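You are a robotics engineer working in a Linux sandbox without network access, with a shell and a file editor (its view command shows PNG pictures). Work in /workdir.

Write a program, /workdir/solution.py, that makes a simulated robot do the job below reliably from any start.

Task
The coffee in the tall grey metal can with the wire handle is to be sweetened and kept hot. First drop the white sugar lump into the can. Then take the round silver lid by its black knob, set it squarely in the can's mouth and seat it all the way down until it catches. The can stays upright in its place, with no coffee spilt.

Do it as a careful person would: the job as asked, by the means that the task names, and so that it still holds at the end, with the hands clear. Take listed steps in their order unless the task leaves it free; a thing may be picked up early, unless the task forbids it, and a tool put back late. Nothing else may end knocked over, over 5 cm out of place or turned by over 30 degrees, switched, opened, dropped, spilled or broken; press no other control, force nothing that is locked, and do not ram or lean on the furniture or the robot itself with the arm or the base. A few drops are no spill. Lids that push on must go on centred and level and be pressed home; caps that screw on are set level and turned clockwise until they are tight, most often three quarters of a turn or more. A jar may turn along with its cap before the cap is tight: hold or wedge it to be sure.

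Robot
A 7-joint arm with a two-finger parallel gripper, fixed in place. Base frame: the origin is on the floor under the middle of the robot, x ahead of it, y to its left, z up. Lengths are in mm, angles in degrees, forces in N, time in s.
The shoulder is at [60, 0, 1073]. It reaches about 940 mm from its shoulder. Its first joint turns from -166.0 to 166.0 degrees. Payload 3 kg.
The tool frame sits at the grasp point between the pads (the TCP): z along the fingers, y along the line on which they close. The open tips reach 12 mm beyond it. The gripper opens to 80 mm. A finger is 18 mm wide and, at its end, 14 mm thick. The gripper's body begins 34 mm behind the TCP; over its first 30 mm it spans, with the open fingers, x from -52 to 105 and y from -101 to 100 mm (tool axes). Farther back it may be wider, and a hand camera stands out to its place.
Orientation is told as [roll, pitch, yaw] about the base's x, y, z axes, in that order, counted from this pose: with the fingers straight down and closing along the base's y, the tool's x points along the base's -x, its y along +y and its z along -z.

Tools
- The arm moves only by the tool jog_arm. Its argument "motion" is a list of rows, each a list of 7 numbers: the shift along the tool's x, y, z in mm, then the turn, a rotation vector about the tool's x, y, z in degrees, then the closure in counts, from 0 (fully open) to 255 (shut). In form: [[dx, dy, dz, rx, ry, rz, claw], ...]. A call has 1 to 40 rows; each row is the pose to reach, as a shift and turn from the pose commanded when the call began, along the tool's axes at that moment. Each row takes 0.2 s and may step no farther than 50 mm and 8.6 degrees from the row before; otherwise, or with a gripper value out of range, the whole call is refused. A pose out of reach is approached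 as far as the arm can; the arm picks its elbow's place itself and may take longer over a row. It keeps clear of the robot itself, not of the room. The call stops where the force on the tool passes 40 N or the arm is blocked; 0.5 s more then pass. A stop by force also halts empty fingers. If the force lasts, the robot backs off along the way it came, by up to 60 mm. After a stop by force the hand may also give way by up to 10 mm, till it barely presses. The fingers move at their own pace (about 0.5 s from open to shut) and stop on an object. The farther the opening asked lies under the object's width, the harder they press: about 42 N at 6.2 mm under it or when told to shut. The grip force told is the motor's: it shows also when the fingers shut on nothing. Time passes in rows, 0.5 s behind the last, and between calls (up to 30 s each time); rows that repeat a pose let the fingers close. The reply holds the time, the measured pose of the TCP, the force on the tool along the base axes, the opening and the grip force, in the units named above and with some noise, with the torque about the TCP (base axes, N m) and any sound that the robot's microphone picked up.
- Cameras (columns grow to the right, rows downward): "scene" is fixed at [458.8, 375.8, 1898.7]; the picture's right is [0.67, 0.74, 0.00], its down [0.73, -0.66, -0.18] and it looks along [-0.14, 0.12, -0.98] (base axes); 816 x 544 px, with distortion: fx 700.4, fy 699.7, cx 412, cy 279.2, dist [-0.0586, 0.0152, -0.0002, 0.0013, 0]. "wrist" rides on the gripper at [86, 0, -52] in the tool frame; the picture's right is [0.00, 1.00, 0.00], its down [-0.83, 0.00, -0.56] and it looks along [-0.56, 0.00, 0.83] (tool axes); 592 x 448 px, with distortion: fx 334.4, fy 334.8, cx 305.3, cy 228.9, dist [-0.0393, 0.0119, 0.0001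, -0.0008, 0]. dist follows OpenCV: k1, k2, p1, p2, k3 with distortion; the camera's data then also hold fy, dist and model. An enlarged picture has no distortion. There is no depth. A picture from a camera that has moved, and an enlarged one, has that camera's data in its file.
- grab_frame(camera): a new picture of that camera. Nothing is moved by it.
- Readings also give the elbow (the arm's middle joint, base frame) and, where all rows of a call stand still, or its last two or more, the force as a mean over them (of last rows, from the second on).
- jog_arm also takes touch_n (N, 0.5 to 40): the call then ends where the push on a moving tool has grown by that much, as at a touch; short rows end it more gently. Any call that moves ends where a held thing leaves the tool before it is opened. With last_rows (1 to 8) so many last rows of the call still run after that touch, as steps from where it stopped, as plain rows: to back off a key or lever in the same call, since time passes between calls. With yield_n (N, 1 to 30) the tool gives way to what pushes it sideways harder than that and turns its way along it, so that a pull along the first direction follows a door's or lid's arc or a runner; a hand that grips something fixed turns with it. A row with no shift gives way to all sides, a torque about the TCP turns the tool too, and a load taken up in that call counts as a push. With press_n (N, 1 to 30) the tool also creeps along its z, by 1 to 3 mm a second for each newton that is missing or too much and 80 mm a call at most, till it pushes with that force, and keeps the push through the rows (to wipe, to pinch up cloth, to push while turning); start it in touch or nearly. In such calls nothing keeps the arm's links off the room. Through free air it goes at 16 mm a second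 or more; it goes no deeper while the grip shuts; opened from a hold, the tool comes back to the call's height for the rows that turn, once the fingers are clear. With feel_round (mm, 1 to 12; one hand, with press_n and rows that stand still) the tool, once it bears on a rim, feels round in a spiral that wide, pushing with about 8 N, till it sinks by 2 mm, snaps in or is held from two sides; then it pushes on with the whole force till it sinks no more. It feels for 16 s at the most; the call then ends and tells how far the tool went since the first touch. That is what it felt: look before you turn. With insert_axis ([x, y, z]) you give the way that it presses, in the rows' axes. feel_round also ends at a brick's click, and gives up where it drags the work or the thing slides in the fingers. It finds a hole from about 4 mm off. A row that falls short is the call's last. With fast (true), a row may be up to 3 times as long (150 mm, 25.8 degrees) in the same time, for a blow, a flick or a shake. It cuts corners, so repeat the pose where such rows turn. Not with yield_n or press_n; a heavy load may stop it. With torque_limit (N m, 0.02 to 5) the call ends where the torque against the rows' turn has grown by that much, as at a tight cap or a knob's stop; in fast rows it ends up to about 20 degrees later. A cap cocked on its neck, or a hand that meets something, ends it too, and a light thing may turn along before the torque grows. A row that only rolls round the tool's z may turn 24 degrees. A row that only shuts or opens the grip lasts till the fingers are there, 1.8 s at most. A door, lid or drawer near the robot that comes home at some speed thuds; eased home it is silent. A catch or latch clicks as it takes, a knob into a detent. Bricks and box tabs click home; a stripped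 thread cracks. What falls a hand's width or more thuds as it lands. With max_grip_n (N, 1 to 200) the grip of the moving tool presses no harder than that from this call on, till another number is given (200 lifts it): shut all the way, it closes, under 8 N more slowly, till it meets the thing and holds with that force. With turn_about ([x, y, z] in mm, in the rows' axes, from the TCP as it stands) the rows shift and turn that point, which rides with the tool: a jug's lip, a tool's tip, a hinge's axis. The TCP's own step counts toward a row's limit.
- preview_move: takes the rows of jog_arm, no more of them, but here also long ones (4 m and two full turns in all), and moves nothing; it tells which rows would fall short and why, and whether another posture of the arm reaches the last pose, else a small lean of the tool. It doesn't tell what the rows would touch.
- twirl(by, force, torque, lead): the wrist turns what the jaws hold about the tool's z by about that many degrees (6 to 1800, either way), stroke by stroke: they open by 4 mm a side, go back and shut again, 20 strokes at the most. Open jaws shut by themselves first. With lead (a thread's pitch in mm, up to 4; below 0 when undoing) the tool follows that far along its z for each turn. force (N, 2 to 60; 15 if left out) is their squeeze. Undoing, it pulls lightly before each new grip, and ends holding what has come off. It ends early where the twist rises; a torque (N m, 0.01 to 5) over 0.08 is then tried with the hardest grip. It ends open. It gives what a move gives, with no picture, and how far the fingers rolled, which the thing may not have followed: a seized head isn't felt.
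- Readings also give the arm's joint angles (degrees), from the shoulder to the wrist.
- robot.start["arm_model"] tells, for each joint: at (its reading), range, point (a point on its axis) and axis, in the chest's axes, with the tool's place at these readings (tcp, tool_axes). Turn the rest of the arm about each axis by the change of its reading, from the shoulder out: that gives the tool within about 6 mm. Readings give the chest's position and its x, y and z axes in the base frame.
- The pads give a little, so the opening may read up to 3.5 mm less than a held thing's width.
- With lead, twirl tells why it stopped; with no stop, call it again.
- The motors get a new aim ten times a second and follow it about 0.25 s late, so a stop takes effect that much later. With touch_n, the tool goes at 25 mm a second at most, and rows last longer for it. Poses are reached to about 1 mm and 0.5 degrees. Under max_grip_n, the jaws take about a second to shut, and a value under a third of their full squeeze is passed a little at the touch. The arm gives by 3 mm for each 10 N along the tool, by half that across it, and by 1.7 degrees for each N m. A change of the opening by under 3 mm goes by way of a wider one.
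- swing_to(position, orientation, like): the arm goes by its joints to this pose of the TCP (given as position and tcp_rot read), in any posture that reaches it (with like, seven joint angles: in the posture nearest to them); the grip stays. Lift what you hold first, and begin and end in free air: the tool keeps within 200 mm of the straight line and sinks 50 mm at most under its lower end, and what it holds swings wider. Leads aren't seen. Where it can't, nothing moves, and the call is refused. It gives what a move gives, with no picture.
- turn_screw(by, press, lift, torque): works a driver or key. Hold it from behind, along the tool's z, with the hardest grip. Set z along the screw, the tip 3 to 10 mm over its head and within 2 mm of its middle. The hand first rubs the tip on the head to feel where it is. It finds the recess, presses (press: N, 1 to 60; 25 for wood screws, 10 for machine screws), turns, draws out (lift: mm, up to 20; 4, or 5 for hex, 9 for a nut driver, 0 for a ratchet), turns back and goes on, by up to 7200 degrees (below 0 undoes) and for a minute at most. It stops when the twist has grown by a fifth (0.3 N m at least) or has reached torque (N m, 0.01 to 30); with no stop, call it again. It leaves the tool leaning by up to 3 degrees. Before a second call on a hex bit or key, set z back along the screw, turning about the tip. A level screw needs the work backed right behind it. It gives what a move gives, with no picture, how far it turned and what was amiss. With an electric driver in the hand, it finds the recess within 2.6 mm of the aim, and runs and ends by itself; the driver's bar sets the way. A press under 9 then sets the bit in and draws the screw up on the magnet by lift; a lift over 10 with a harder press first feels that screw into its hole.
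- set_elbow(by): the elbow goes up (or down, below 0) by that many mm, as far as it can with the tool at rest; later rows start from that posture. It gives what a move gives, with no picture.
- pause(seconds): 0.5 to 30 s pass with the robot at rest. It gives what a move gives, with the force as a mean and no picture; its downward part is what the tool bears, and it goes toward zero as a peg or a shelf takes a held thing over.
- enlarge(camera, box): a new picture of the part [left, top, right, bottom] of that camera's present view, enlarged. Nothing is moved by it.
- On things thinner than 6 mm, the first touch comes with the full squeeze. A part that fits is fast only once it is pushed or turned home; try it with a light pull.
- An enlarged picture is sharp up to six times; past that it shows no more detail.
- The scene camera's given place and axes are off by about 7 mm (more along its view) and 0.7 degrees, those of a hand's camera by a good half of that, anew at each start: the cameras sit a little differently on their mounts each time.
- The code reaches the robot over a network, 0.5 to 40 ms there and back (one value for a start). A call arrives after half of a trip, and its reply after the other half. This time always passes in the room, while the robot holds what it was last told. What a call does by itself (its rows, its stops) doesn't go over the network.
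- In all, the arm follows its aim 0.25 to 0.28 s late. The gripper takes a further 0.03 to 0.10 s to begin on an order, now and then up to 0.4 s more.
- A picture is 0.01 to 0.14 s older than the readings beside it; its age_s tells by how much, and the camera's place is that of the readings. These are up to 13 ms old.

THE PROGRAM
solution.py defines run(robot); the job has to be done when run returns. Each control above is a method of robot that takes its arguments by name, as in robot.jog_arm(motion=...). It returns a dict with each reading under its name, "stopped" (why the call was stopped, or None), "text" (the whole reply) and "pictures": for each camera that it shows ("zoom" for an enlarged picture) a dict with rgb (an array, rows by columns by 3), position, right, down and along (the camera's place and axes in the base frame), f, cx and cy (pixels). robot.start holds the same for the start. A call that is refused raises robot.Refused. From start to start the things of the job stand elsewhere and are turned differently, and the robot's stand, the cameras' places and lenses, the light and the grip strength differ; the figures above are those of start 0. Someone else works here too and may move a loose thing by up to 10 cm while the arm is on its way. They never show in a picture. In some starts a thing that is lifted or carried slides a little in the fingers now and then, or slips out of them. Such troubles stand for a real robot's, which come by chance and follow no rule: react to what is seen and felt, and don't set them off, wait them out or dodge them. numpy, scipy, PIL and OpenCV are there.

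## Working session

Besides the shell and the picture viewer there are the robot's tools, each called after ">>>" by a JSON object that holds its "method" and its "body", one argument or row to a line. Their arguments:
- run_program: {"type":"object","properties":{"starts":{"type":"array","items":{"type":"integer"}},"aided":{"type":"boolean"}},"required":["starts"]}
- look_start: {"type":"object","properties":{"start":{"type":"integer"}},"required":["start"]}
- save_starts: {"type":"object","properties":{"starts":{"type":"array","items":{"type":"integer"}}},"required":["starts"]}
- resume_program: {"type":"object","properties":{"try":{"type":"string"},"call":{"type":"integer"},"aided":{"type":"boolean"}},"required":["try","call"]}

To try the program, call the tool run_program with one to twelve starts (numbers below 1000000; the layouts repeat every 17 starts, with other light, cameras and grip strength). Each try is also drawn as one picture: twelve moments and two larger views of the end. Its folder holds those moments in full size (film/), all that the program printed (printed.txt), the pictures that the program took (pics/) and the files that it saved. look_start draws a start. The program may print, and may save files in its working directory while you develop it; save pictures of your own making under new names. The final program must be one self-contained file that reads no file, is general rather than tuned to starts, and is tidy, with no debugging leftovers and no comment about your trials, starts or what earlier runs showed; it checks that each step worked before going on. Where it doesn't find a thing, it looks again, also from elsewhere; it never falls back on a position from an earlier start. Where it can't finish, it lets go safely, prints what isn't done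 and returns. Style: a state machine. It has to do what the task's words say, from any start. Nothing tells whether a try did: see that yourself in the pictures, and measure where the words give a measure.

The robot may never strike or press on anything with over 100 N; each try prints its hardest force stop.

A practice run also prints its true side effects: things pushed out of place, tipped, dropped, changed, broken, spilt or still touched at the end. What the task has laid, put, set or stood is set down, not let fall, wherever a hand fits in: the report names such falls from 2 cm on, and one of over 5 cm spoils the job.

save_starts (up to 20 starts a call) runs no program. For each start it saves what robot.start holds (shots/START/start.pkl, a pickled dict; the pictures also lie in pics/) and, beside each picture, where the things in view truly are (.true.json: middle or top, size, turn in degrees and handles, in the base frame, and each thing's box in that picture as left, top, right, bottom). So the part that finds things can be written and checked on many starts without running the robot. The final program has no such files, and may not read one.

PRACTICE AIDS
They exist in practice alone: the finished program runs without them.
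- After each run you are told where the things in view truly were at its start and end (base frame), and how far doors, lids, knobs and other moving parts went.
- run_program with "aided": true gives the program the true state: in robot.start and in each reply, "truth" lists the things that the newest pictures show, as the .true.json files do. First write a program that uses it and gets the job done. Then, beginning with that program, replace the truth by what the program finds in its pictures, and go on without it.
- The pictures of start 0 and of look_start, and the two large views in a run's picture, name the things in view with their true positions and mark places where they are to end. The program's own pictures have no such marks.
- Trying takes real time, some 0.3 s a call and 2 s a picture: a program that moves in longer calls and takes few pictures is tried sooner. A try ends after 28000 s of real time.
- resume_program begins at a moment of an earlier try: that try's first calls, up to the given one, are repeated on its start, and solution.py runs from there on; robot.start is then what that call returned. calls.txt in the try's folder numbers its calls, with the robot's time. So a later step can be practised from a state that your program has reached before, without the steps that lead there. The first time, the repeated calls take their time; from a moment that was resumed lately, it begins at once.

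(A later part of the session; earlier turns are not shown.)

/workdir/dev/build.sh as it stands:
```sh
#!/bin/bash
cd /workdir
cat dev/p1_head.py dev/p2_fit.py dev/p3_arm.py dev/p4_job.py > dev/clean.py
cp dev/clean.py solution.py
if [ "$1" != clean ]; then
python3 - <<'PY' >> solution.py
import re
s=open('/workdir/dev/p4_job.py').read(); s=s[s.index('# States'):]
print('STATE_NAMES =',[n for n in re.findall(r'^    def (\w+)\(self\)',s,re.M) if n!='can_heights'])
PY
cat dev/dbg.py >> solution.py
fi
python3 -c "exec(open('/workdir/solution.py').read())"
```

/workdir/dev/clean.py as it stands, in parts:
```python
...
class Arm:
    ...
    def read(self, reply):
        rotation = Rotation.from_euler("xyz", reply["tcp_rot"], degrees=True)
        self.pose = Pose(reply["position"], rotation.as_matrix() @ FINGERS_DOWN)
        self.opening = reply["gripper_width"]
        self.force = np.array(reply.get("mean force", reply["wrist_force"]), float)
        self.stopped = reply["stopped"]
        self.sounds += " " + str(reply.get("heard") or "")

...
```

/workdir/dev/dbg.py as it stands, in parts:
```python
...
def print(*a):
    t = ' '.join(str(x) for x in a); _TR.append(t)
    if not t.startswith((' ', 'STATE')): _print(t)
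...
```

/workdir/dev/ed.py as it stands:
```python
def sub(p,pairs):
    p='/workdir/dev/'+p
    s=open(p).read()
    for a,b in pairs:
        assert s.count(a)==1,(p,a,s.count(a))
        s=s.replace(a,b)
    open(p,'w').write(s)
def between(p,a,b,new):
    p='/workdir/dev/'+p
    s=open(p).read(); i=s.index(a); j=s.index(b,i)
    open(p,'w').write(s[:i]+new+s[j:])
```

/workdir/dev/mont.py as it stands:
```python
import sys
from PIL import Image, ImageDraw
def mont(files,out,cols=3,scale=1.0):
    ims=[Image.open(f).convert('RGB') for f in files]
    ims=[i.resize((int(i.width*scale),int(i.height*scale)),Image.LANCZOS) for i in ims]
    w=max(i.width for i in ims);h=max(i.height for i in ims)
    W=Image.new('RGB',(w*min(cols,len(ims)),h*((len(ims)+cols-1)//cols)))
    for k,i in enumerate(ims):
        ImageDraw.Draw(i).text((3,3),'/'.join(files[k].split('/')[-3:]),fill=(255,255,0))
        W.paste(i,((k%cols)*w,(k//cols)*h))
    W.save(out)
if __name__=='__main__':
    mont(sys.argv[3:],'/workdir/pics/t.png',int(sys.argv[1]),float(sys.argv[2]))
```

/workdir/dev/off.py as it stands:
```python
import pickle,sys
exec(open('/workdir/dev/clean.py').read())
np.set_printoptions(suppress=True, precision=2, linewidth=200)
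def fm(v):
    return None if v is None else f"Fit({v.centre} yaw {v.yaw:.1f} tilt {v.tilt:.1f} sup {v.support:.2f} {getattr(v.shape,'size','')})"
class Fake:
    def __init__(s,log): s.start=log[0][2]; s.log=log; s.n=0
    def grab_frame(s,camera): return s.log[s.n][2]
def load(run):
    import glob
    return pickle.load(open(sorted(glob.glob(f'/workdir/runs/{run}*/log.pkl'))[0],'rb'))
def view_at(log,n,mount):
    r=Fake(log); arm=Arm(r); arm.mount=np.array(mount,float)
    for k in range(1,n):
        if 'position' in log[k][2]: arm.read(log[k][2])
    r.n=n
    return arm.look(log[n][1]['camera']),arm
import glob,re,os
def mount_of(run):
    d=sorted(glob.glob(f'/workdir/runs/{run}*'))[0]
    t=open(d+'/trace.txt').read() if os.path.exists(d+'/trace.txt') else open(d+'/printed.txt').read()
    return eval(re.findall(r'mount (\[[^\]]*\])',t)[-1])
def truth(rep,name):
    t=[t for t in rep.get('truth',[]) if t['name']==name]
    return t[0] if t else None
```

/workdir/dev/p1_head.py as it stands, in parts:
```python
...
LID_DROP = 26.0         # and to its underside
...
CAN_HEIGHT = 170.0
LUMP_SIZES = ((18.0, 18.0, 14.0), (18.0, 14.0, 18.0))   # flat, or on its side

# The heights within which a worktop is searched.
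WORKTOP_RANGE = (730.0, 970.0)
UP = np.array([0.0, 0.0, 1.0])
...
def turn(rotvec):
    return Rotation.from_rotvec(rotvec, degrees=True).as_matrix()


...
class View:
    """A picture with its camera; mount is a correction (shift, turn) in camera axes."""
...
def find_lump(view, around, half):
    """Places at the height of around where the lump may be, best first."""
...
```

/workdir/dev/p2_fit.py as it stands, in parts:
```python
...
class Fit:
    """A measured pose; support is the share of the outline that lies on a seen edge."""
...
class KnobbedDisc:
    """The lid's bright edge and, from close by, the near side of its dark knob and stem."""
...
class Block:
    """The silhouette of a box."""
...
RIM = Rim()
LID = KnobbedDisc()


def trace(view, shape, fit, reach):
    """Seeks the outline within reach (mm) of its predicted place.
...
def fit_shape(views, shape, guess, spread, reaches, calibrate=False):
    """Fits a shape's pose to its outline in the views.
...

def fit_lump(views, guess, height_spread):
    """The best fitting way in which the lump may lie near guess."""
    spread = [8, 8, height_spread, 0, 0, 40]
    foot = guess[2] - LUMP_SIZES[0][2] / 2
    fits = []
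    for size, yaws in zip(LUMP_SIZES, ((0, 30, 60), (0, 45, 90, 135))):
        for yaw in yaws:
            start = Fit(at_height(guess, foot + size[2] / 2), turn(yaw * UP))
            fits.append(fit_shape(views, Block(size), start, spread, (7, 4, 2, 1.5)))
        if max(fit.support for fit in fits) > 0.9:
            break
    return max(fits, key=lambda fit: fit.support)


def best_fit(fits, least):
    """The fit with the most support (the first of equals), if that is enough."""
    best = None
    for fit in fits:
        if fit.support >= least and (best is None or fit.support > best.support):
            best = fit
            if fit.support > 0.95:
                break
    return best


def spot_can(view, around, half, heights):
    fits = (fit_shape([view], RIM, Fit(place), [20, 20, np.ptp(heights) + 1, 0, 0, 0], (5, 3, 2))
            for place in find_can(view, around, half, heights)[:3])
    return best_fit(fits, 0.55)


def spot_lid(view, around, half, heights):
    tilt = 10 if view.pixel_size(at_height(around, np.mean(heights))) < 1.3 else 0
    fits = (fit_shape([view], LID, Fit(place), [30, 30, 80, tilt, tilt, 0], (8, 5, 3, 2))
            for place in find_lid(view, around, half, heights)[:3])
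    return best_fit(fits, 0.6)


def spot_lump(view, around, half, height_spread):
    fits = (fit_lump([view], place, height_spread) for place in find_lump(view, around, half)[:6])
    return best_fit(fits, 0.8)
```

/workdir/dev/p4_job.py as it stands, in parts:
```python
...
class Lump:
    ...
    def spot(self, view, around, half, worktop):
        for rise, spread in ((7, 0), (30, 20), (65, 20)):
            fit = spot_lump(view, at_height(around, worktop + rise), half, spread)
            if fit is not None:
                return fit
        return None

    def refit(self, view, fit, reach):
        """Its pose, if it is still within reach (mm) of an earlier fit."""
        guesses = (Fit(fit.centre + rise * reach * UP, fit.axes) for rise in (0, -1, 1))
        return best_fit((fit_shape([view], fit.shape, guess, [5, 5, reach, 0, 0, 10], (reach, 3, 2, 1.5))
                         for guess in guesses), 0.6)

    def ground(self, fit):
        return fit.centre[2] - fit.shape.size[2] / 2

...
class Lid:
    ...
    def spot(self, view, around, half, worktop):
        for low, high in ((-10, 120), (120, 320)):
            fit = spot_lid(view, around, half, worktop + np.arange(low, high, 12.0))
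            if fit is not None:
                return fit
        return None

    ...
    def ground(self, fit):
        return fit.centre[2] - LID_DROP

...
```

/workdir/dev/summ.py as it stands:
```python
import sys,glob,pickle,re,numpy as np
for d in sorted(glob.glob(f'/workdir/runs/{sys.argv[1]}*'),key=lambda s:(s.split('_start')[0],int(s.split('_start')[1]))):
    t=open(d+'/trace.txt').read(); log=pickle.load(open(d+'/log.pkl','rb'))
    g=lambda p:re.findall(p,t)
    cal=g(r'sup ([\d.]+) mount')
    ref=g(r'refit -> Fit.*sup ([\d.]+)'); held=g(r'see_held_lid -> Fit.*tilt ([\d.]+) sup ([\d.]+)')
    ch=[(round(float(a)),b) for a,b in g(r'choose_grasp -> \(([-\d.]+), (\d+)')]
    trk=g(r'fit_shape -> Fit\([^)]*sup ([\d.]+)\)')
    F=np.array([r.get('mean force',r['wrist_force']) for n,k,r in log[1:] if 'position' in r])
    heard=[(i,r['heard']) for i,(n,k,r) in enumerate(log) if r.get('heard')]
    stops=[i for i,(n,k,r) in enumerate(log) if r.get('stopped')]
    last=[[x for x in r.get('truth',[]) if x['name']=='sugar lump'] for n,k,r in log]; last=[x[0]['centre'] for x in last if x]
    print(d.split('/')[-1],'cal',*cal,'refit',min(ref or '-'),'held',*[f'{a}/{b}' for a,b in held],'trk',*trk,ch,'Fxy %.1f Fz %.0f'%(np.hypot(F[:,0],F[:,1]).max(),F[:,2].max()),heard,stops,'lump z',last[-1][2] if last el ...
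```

>>> {"method": "run_program", "body": {
  "starts": [101,202,303,404,505,606,707,808],
  "aided": true
}}

```text
start 101: the program ran to its end; ended at 88 s after 57 calls; force stops 0; side effects: none; picture: runs/016_start101/film.png
truly, at the start (base frame, mm): sugar lump middle [349.0, 557.0, 857.0], turned -61.0 degrees; milk can middle [523.0, 512.0, 997.0], turned -135.0 degrees; milk can bail middle [590.0, 445.0, 1048.0], turned to -100.0 degrees (shut -100.0, open 0.0)
truly, at the end (base frame, mm): milk can middle [523.0, 512.0, 997.0], turned -135.0 degrees; milk can lid middle [523.0, 512.0, 1098.0], turned -147.0 degrees; milk can bail middle [590.0, 445.0, 1048.0], turned to -100.0 degrees (shut -100.0, open 0.0); medium ring knob middle [519.0, 335.0, 876.0], turned to 0.0 degrees (shut 0.0, open 170.0)
truly, parts that move: milk can bail turns from -100 (shut) to 0 (open) degrees: -100 at the start, -100 to -100 on the way, -100 at the end; medium ring knob turns from 0 (shut) to 170 (open) degrees: 0 at the start, 0 to 0 on the way, 0 at the end; large ring knob turns from 0 (shut) to 170 (open) degrees: 0 at the start, 0 to 0 on the way, 0 at the end; wok ring knob turns from 0 (shut) to 170 (open) degrees: 0 at the start, 0 to 0 on the way, 0 at the end; simmer ring knob turns from 0 (shut) to 170 (open) degrees: 0 at the start, 0 to 0 on the way, 0 at the end; lighter button slides from 0 (shut) to 4 (open) mm: -0 at the start, -0 to -0 on the way, -0 at the end; flask pump slides from 0 (shut) to 22 (open) mm: -0 at the start, -0 to -0 on the way, -0 at the end
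Done: the sugar is in the coffee and the lid has caught.
survey measure_can look_down reach look_down reach grasp carry drop_lump sweeten_done look_down reach grasp carry align_lid press_lid release_lid withdraw

start 202: the program ran to its end; ended at 75 s after 50 calls; force stops 0; side effects: none; picture: runs/016_start202/film.png
truly, at the start (base frame, mm): sugar lump middle [240.0, 549.0, 857.0], turned -26.0 degrees; milk can middle [452.0, 512.0, 997.0], turned -135.0 degrees; milk can bail middle [519.0, 445.0, 1048.0], turned to -100.0 degrees (shut -100.0, open 0.0)
truly, at the end (base frame, mm): milk can middle [452.0, 512.0, 997.0], turned -135.0 degrees; milk can lid middle [452.0, 512.0, 1098.0], turned -158.0 degrees; milk can bail middle [519.0, 445.0, 1048.0], turned to -100.0 degrees (shut -100.0, open 0.0); medium ring knob middle [448.0, 335.0, 876.0], turned to 0.0 degrees (shut 0.0, open 170.0)
truly, parts that move: milk can bail turns from -100 (shut) to 0 (open) degrees: -100 at the start, -100 to -100 on the way, -100 at the end; medium ring knob turns from 0 (shut) to 170 (open) degrees: 0 at the start, 0 to 0 on the way, 0 at the end; large ring knob turns from 0 (shut) to 170 (open) degrees: 0 at the start, 0 to 0 on the way, 0 at the end; wok ring knob turns from 0 (shut) to 170 (open) degrees: 0 at the start, 0 to 0 on the way, 0 at the end; lighter button slides from 0 (shut) to 4 (open) mm: -0 at the start, -0 to -0 on the way, -0 at the end; crockery cupboard right drawer slides from 0 (shut) to 359 (open) mm: 0 at the start, 0 to 0 on the way, 0 at the end
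Done: the sugar is in the coffee and the lid has caught.
survey measure_can look_down reach grasp carry drop_lump sweeten_done look_down reach grasp carry align_lid press_lid release_lid withdraw

start 303: the program ran to its end; ended at 74 s after 48 calls; force stops 0; side effects: none; picture: runs/016_start303/film.png
truly, at the start (base frame, mm): sugar lump middle [288.0, 616.0, 857.0], turned 81.0 degrees; milk can middle [559.0, 477.0, 997.0], turned -135.0 degrees; milk can bail middle [626.0, 410.0, 1048.0], turned to -100.0 degrees (shut -100.0, open 0.0)
truly, at the end (base frame, mm): milk can middle [559.0, 477.0, 997.0], turned -135.0 degrees; milk can lid middle [559.0, 477.0, 1098.0], turned -151.0 degrees; milk can bail middle [626.0, 410.0, 1048.0], turned to -100.0 degrees (shut -100.0, open 0.0); medium ring knob middle [554.0, 300.0, 876.0], turned to 0.0 degrees (shut 0.0, open 170.0)
truly, parts that move: milk can bail turns from -100 (shut) to 0 (open) degrees: -100 at the start, -100 to -100 on the way, -100 at the end; medium ring knob turns from 0 (shut) to 170 (open) degrees: 0 at the start, 0 to 0 on the way, 0 at the end; large ring knob turns from 0 (shut) to 170 (open) degrees: 0 at the start, 0 to 0 on the way, 0 at the end; wok ring knob turns from 0 (shut) to 170 (open) degrees: 0 at the start, 0 to 0 on the way, 0 at the end; simmer ring knob turns from 0 (shut) to 170 (open) degrees: 0 at the start, 0 to 0 on the way, 0 at the end; lighter button slides from 0 (shut) to 4 (open) mm: -0 at the start, -0 to -0 on the way, -0 at the end; crockery cupboard right drawer slides from 0 (shut) to 359 (open) mm: 0 at the start, 0 to 0 on the way, 0 at the end
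Done: the sugar is in the coffee and the lid has caught.
survey measure_can look_down reach grasp carry drop_lump sweeten_done look_down reach grasp carry align_lid press_lid release_lid withdraw

start 404: the program ran to its end; ended at 73 s after 47 calls; force stops 0; side effects: none; picture: runs/016_start404/film.png
truly, at the start (base frame, mm): sugar lump middle [217.0, 730.0, 857.0], turned 19.0 degrees; milk can middle [452.0, 512.0, 997.0], turned -135.0 degrees
truly, at the end (base frame, mm): milk can middle [452.0, 512.0, 997.0], turned -135.0 degrees; milk can lid middle [452.0, 512.0, 1098.0], turned -158.0 degrees; milk can bail middle [519.0, 444.0, 1048.0], turned to -100.0 degrees (shut -100.0, open 0.0); medium ring knob middle [448.0, 335.0, 876.0], turned to 0.0 degrees (shut 0.0, open 170.0)
truly, parts that move: milk can bail turns from -100 (shut) to 0 (open) degrees: -100 at the start, -100 to -100 on the way, -100 at the end; medium ring knob turns from 0 (shut) to 170 (open) degrees: 0 at the start, 0 to 0 on the way, 0 at the end; large ring knob turns from 0 (shut) to 170 (open) degrees: 0 at the start, 0 to 0 on the way, 0 at the end; wok ring knob turns from 0 (shut) to 170 (open) degrees: 0 at the start, 0 to 0 on the way, 0 at the end; simmer ring knob turns from 0 (shut) to 170 (open) degrees: 0 at the start, 0 to 0 on the way, 0 at the end; lighter button slides from 0 (shut) to 4 (open) mm: -0 at the start, -0 to -0 on the way, -0 at the end; flask pump slides from 0 (shut) to 22 (open) mm: -0 at the start, -0 to -0 on the way, -0 at the end; crockery cupboard right drawer slides from 0 (shut) to 359 (open) mm: 0 at the start, 0 to 0 on the way, 0 at the end
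Done: the sugar is in the coffee and the lid has caught.
survey measure_can look_down reach grasp carry drop_lump sweeten_done look_down reach grasp carry align_lid press_lid release_lid withdraw

start 505: the program ran to its end; ended at 75 s after 47 calls; force stops 0; side effects: none; picture: runs/016_start505/film.png
truly, at the start (base frame, mm): sugar lump middle [155.0, 619.0, 857.0], turned -58.0 degrees; milk can middle [453.0, 441.0, 997.0], turned -135.0 degrees
truly, at the end (base frame, mm): milk can middle [453.0, 441.0, 997.0], turned -135.0 degrees; milk can lid middle [453.0, 441.0, 1098.0], turned -161.0 degrees; milk can bail middle [520.0, 374.0, 1048.0], turned to -100.0 degrees (shut -100.0, open 0.0); medium ring knob middle [448.0, 264.0, 876.0], turned to 0.0 degrees (shut 0.0, open 170.0)
truly, parts that move: milk can bail turns from -100 (shut) to 0 (open) degrees: -100 at the start, -100 to -100 on the way, -100 at the end; medium ring knob turns from 0 (shut) to 170 (open) degrees: 0 at the start, 0 to 0 on the way, 0 at the end; large ring knob turns from 0 (shut) to 170 (open) degrees: 0 at the start, 0 to 0 on the way, 0 at the end; wok ring knob turns from 0 (shut) to 170 (open) degrees: 0 at the start, 0 to 0 on the way, 0 at the end; simmer ring knob turns from 0 (shut) to 170 (open) degrees: 0 at the start, 0 to 0 on the way, 0 at the end; lighter button slides from 0 (shut) to 4 (open) mm: -0 at the start, -0 to -0 on the way, -0 at the end; crockery cupboard right drawer slides from 0 (shut) to 359 (open) mm: 0 at the start, 0 to 0 on the way, 0 at the end
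Done: the sugar is in the coffee and the lid has caught.
survey measure_can look_down reach grasp carry drop_lump sweeten_done look_down reach grasp carry align_lid press_lid release_lid withdraw

start 606: the program ran to its end; ended at 68 s after 44 calls; force stops 0; side effects: none; picture: runs/016_start606/film.png
truly, at the start (base frame, mm): sugar lump middle [347.0, 480.0, 857.0], turned -151.0 degrees; milk can middle [523.0, 441.0, 997.0], turned -135.0 degrees
truly, at the end (base frame, mm): milk can middle [523.0, 441.0, 997.0], turned -135.0 degrees; milk can lid middle [523.0, 441.0, 1098.0], turned -151.0 degrees; milk can bail middle [590.0, 374.0, 1048.0], turned to -100.0 degrees (shut -100.0, open 0.0); medium ring knob middle [519.0, 264.0, 876.0], turned to 0.0 degrees (shut 0.0, open 170.0)
truly, parts that move: milk can bail turns from -100 (shut) to 0 (open) degrees: -100 at the start, -100 to -100 on the way, -100 at the end; medium ring knob turns from 0 (shut) to 170 (open) degrees: 0 at the start, 0 to 0 on the way, 0 at the end; large ring knob turns from 0 (shut) to 170 (open) degrees: 0 at the start, 0 to 0 on the way, 0 at the end; wok ring knob turns from 0 (shut) to 170 (open) degrees: 0 at the start, 0 to 0 on the way, 0 at the end; lighter button slides from 0 (shut) to 4 (open) mm: -0 at the start, -0 to -0 on the way, -0 at the end; flask pump slides from 0 (shut) to 22 (open) mm: -0 at the start, -0 to -0 on the way, -0 at the end; crockery cupboard right drawer slides from 0 (shut) to 359 (open) mm: 0 at the start, 0 to 0 on the way, 0 at the end
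Done: the sugar is in the coffee and the lid has caught.
survey measure_can look_down reach grasp carry drop_lump sweeten_done look_down reach grasp carry align_lid press_lid release_lid withdraw

start 707: the program ran to its end; ended at 72 s after 47 calls; force stops 0; side effects: none; picture: runs/016_start707/film.png
truly, at the start (base frame, mm): sugar lump middle [419.0, 544.0, 857.0], turned 74.0 degrees; milk can middle [488.0, 406.0, 997.0], turned -135.0 degrees; milk can bail middle [555.0, 339.0, 1048.0], turned to -100.0 degrees (shut -100.0, open 0.0)
truly, at the end (base frame, mm): milk can middle [488.0, 406.0, 997.0], turned -135.0 degrees; milk can lid middle [488.0, 406.0, 1098.0], turned -152.0 degrees; milk can bail middle [555.0, 339.0, 1048.0], turned to -100.0 degrees (shut -100.0, open 0.0); medium ring knob middle [484.0, 229.0, 876.0], turned to 0.0 degrees (shut 0.0, open 170.0)
truly, parts that move: milk can bail turns from -100 (shut) to 0 (open) degrees: -100 at the start, -100 to -100 on the way, -100 at the end; medium ring knob turns from 0 (shut) to 170 (open) degrees: 0 at the start, 0 to 0 on the way, 0 at the end; large ring knob turns from 0 (shut) to 170 (open) degrees: 0 at the start, 0 to 0 on the way, 0 at the end; wok ring knob turns from 0 (shut) to 170 (open) degrees: 0 at the start, 0 to 0 on the way, 0 at the end; simmer ring knob turns from 0 (shut) to 170 (open) degrees: 0 at the start, 0 to 0 on the way, 0 at the end; lighter button slides from 0 (shut) to 4 (open) mm: -0 at the start, -0 to -0 on the way, -0 at the end; flask pump slides from 0 (shut) to 22 (open) mm: -0 at the start, -0 to -0 on the way, -0 at the end; crockery cupboard right drawer slides from 0 (shut) to 359 (open) mm: 0 at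 the start, 0 to 0 on the way, 0 at the end
Done: the sugar is in the coffee and the lid has caught.
survey measure_can look_down reach grasp carry drop_lump sweeten_done look_down reach grasp carry align_lid press_lid release_lid withdraw

start 808: the program ran to its end; ended at 73 s after 47 calls; force stops 0; side effects: none; picture: runs/016_start808/film.png
truly, at the start (base frame, mm): sugar lump middle [543.0, 246.0, 857.0], turned -35.0 degrees; milk can middle [682.0, -8.0, 997.0], turned 180.0 degrees
truly, at the end (base frame, mm): milk can middle [682.0, -8.0, 997.0], turned 180.0 degrees; milk can lid middle [682.0, -8.0, 1098.0], turned 149.0 degrees; milk can bail middle [681.0, -103.0, 1048.0], turned to -100.0 degrees (shut -100.0, open 0.0); medium ring knob middle [554.0, -131.0, 876.0], turned to 0.0 degrees (shut 0.0, open 170.0)
truly, parts that move: milk can bail turns from -100 (shut) to 0 (open) degrees: -100 at the start, -100 to -100 on the way, -100 at the end; medium ring knob turns from 0 (shut) to 170 (open) degrees: 0 at the start, 0 to 0 on the way, 0 at the end; large ring knob turns from 0 (shut) to 170 (open) degrees: 0 at the start, 0 to 0 on the way, 0 at the end; wok ring knob turns from 0 (shut) to 170 (open) degrees: 0 at the start, 0 to 0 on the way, 0 at the end; lighter button slides from 0 (shut) to 4 (open) mm: -0 at the start, -0 to -0 on the way, -0 at the end; simmer ring knob turns from 0 (shut) to 170 (open) degrees: 0 at the start, 0 to 0 on the way, 0 at the end; crockery cupboard right drawer slides from 0 (shut) to 359 (open) mm: 0 at the start, 0 to 0 on the way, 0 at the end
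Done: the sugar is in the coffee and the lid has caught.
survey measure_can look_down reach grasp carry drop_lump sweeten_done look_down reach grasp carry align_lid press_lid release_lid withdraw
```

```bash
cd /workdir; python3 dev/summ.py 016; sed -n 16,40p runs/016_start101/trace.txt | cut -c1-170; python3 dev/mont.py 3 0.8 runs/016_start101/pics/01[2-9]_wrist.png runs/016_start101/pics/02*_wrist.png
```

```text
016_start101 cal 0.70 refit 0.67 held 0.2/0.85 0.6/0.86 0.3/0.83 trk 0.94 0.92 0.81 [(27, '0'), (118, '0'), (60, '0')] Fxy 2.7 Fz 17 [(52, 'snap')] [14, 51] lump z 925.0
016_start202 cal 0.70 refit 0.92 held 0.3/0.88 0.3/0.85 0.2/0.88 trk 0.96 0.98 0.88 [(64, '0'), (75, '0')] Fxy 2.2 Fz 17 [(45, 'snap')] [44] lump z 925.0
016_start303 cal 0.67 refit 0.90 held 1.0/0.86 0.4/0.85 0.5/0.84 trk 0.93 0.98 0.88 [(82, '0'), (60, '0')] Fxy 1.7 Fz 17 [(43, 'snap')] [42] lump z 925.0
016_start404 cal 0.67 refit 0.82 held 0.4/0.89 0.4/0.88 0.6/0.88 trk 0.95 0.86 0.88 [(108, '0'), (75, '0')] Fxy 3.4 Fz 18 [(42, 'snap')] [41] lump z 925.0
016_start505 cal 0.74 refit 0.93 held 0.4/0.85 0.2/0.85 0.2/0.86 trk 0.96 0.92 0.89 [(120, '0'), (75, '0')] Fxy 3.8 Fz 17 [(42, 'snap')] [41] lump z 925.0
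016_start606 cal 0.76 refit 0.92 held 0.2/0.84 1.0/0.83 0.1/0.85 trk 0.93 0.97 0.83 [(30, '0'), (60, '0')] Fxy 3.2 Fz 17 [(39, 'snap')] [38] lump z 925.0
016_start707 cal 0.68 refit 0.87 held 0.1/0.81 0.3/0.79 0.3/0.82 trk 0.82 1.00 0.84 [(-27, '6'), (60, '0')] Fxy 4.9 Fz 17 [(42, 'snap')] [41] lump z 925.0
016_start808 cal 0.73 refit 0.92 held 0.6/0.81 0.4/0.83 0.3/0.86 trk 0.97 1.00 0.88 [(54, '0'), (30, '0')] Fxy 3.1 Fz 17 [(42, 'snap')] [41] lump z 925.0
STATE look_down sugar lump worktop 857.0 can [ 522.9  512.  1082.6]
  #9 jog_arm 3  t=15.9 p=[523.9, 511.7, 1157.8] r=[0.2, 0.1, 102.8] F=[0.12, -0.14, 0.21] w=80.0 g=0.2
  #10 jog_arm 8  t=18.0 p=[337.1, 508.8, 1158.1] r=[0.0, -0.1, 61.5] F=[-0.69, 0.26, 0.1] w=80.0 g=0.0
  #11 grab_frame {'camera': 'wrist'} [('lump', 349.0, 557.0, 857.0, -61.0, 0), ('can', 523.0, 512.0, 997.0, -135.0, 0), ('lid', 354.0, 679.0, 866.0, -135.0, 0)]
    spot_lid -> Fit([351.3 676.5 879.3] yaw 0.0 tilt 0.2 sup 1.00)
    spot_lump -> Fit([346.8 556.4 862.3] yaw 26.7 tilt 0.0 sup 0.85)
    choose_grasp -> (26.663256870036232, 0)
STATE reach sugar lump worktop 853.3 can [ 522.9  512.  1082.6]
  #12 jog_arm 13  t=22.4 p=[348.3, 557.9, 918.3] r=[-0.2, 0.1, 26.9] F=[0.08, 0.11, -0.52] w=34.0 g=0.0
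  #13 grab_frame {'camera': 'wrist'} [('lump', 349.0, 557.0, 857.0, -61.0, 0), ('can', 523.0, 512.0, 997.0, -135.0, 0), ('lid', 354.0, 679.0, 866.0, -135.0, 0)]
    refit -> Fit([357.2 564.3 843.5] yaw 28.1 tilt 0.0 sup 0.67)
  #14 jog_arm 17 {'touch_n': 3.0} t=25.9 p=[355.4, 563.1, 862.5] r=[-0.1, 0.1, 27.9] F=[-0.7, -1.1, -0.1] w=34.0 g=0.1 stopped in row 14: the force on the tool changed by
STATE look_down sugar lump worktop 853.3 can [ 522.9  512.  1082.6]
  #15 jog_arm 10  t=28.4 p=[340.8, 569.4, 1157.3] r=[0.0, -0.1, 27.9] F=[-0.14, -0.34, 0.8] w=34.0 g=0.1
  #16 jog_arm 11  t=31.2 p=[348.2, 510.6, 1157.3] r=[0.0, -0.2, 92.7] F=[0.13, -0.05, 0.04] w=80.2 g=0.1
  #17 grab_frame {'camera': 'wrist'} [('lump', 349.0, 557.0, 857.0, -61.0, 0), ('can', 523.0, 512.0, 997.0, -135.0, 0), ('lid', 354.0, 679.0, 866.0, -135.0, 0)]
    spot_lid -> Fit([352.3 675.9 879. ] yaw -0.0 tilt 0.2 sup 1.00)
    spot_lump -> Fit([348.5 555.6 860. ] yaw 28.1 tilt 0.0 sup 1.00)
    choose_grasp -> (118.11844956919461, 0)
STATE reach sugar lump worktop 853.0 can [ 522.9  512.  1082.6]
  #18 jog_arm 13  t=34.7 p=[350.1, 555.4, 918.1] r=[0.1, -0.1, 118.2] F=[0.16, 0.39, -0.27] w=34.2 g=0.0
  #19 grab_frame {'camera': 'wrist'} [('lump', 349.0, 557.0, 857.0, -61.0, 0), ('can', 523.0, 512.0, 997.0, -135.0, 0), ('lid', 354.0, 679.0, 866.0, -135.0, 0)]
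    refit -> Fit([349.3 557.6 857.3] yaw 28.9 tilt 0.0 sup 1.00)
  #20 jog_arm 13 {'touch_n': 3.0} t=37.9 p=[349.0, 556.5, 865.0] r=[0.1, -0.1, 118.6] F=[0.13, -0.12, 0.22] w=34.2 g=0.0
  #21 grab_frame {'camera': 'wrist'} [('lump', 349.0, 557.0, 857.0, -61.0, 0), ('can', 523.0, 512.0, 997.0, -135.0, 0), ('lid', 354.0, 679.0, 866.0, -135.0, 0)]
```

View /workdir/pics/t.png

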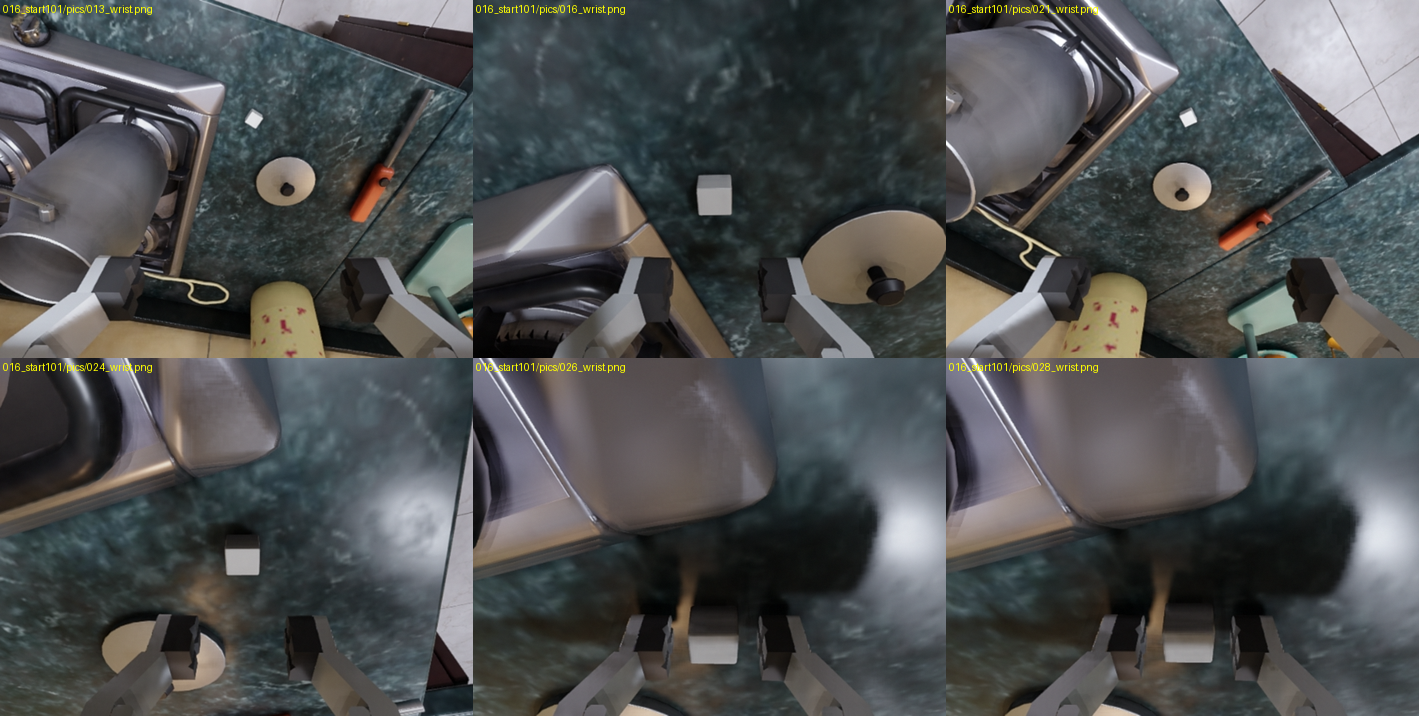

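```bash
cd /workdir; python3 - <<'E'
import sys; sys.path.insert(0,'/workdir/dev')
from ed import *
between('p4_job.py','        guesses = (Fit(fit.centre + rise','    def ground(','''        ways = ((FLAT_LUMP, 0), (LUMP_ON_SIDE, 0), (LUMP_ON_SIDE, 90))
        fits = (fit_shape([view], shape, Fit(fit.centre + rise * reach * UP, turn(yaw * UP) @ fit.axes),
                          [5, 5, reach, 0, 0, 10], (reach, 3, 2, 1.5))
                for (shape, yaw), rise in itertools.product(ways, (0, -1, 1)))
        return best_fit(fits, 0.6)

''')
sub('p1_head.py',[('LUMP_SIZES = ((18.0, 18.0, 14.0), (18.0, 14.0, 18.0))   # flat, or on its side\n','LUMP_WIDTH = 18.0\nLUMP_HEIGHT = 14.0\n')])
sub('p2_fit.py',[('LID = KnobbedDisc()\n','''LID = KnobbedDisc()
FLAT_LUMP = Block((LUMP_WIDTH, LUMP_WIDTH, LUMP_HEIGHT))
LUMP_ON_SIDE = Block((LUMP_WIDTH, LUMP_HEIGHT, LUMP_WIDTH))
''')])
between('p2_fit.py','def fit_lump(','def best_fit(','')
between('p2_fit.py','def best_fit(','def spot_can(','''def best_fit(fits, least):
    """The fit with the most support, if that is enough; a later one must be clearly better."""
    best = None
    for fit in fits:
        if fit.support >= (least if best is None else best.support + 0.04):
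            best = fit
            if fit.support > 0.95:
                break
    return best


''')
s=open('dev/p2_fit.py').read(); i=s.index('def spot_lump(')
open('dev/p2_fit.py','w').write(s[:i]+'''def spot_lump(view, around, half, height_spread):
    ways = [(FLAT_LUMP, yaw) for yaw in (0, 30, 60)] + [(LUMP_ON_SIDE, yaw) for yaw in (0, 45, 90, 135)]
    fits = (fit_shape([view], shape, Fit(place, turn(yaw * UP)), [8, 8, height_spread, 0, 0, 40], (7, 4, 2, 1.5))
            for place in find_lump(view, around, half)[:6] for shape, yaw in ways)
    return best_fit(fits, 0.8)
''')
sub('p4_job.py',[('((7, 0), (30, 20), (65, 20))','((7, 3), (30, 20), (65, 20))')])
E
dev/build.sh; cat > dev/t_scene.py <<'E'
exec(open('/workdir/dev/off.py').read())
import json,time
bad=0
for s in range(int(sys.argv[1]),int(sys.argv[2])):
    st=pickle.load(open(f'/workdir/shots/{s}/start.pkl','rb')); T={t['name']:t for t in json.load(open(f'/workdir/shots/{s}/pics/000_scene.true.json'))['things']}
    v=View(st['pictures']['scene']); mid=np.array([60,0,1073.]); t0=time.time()
    lid=spot_lid(v,mid,950,LID_DROP+np.arange(*WORKTOP_RANGE,15.)); w=lid.centre[2]-LID_DROP
    can=spot_can(v,mid,950,w+CAN_HEIGHT+np.arange(-10,140,15.)); lump=Lump().spot(v,mid,950,w)
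    e1=can and can.centre-np.array(T['milk can']['centre'])-[0,0,85]; e2=lump and 'sugar lump' in T and lump.centre-T['sugar lump']['centre']
    ok=can and lump and np.linalg.norm(e1)<50 and np.linalg.norm(e2[:2])<45
    if not ok or can.support<0.7 or lump.support<0.9: print(s,'ok' if ok else 'BAD',round(w),e1,can and round(can.support,2),e2,lump and round(lump.support,2),round(time.time()-t0,1))
print('done',round(time.time()-t0,1))
E
(python3 dev/t_scene.py 0 29 & python3 dev/t_scene.py 29 57; wait)
```

```text
done 2.7
done 2.9
```

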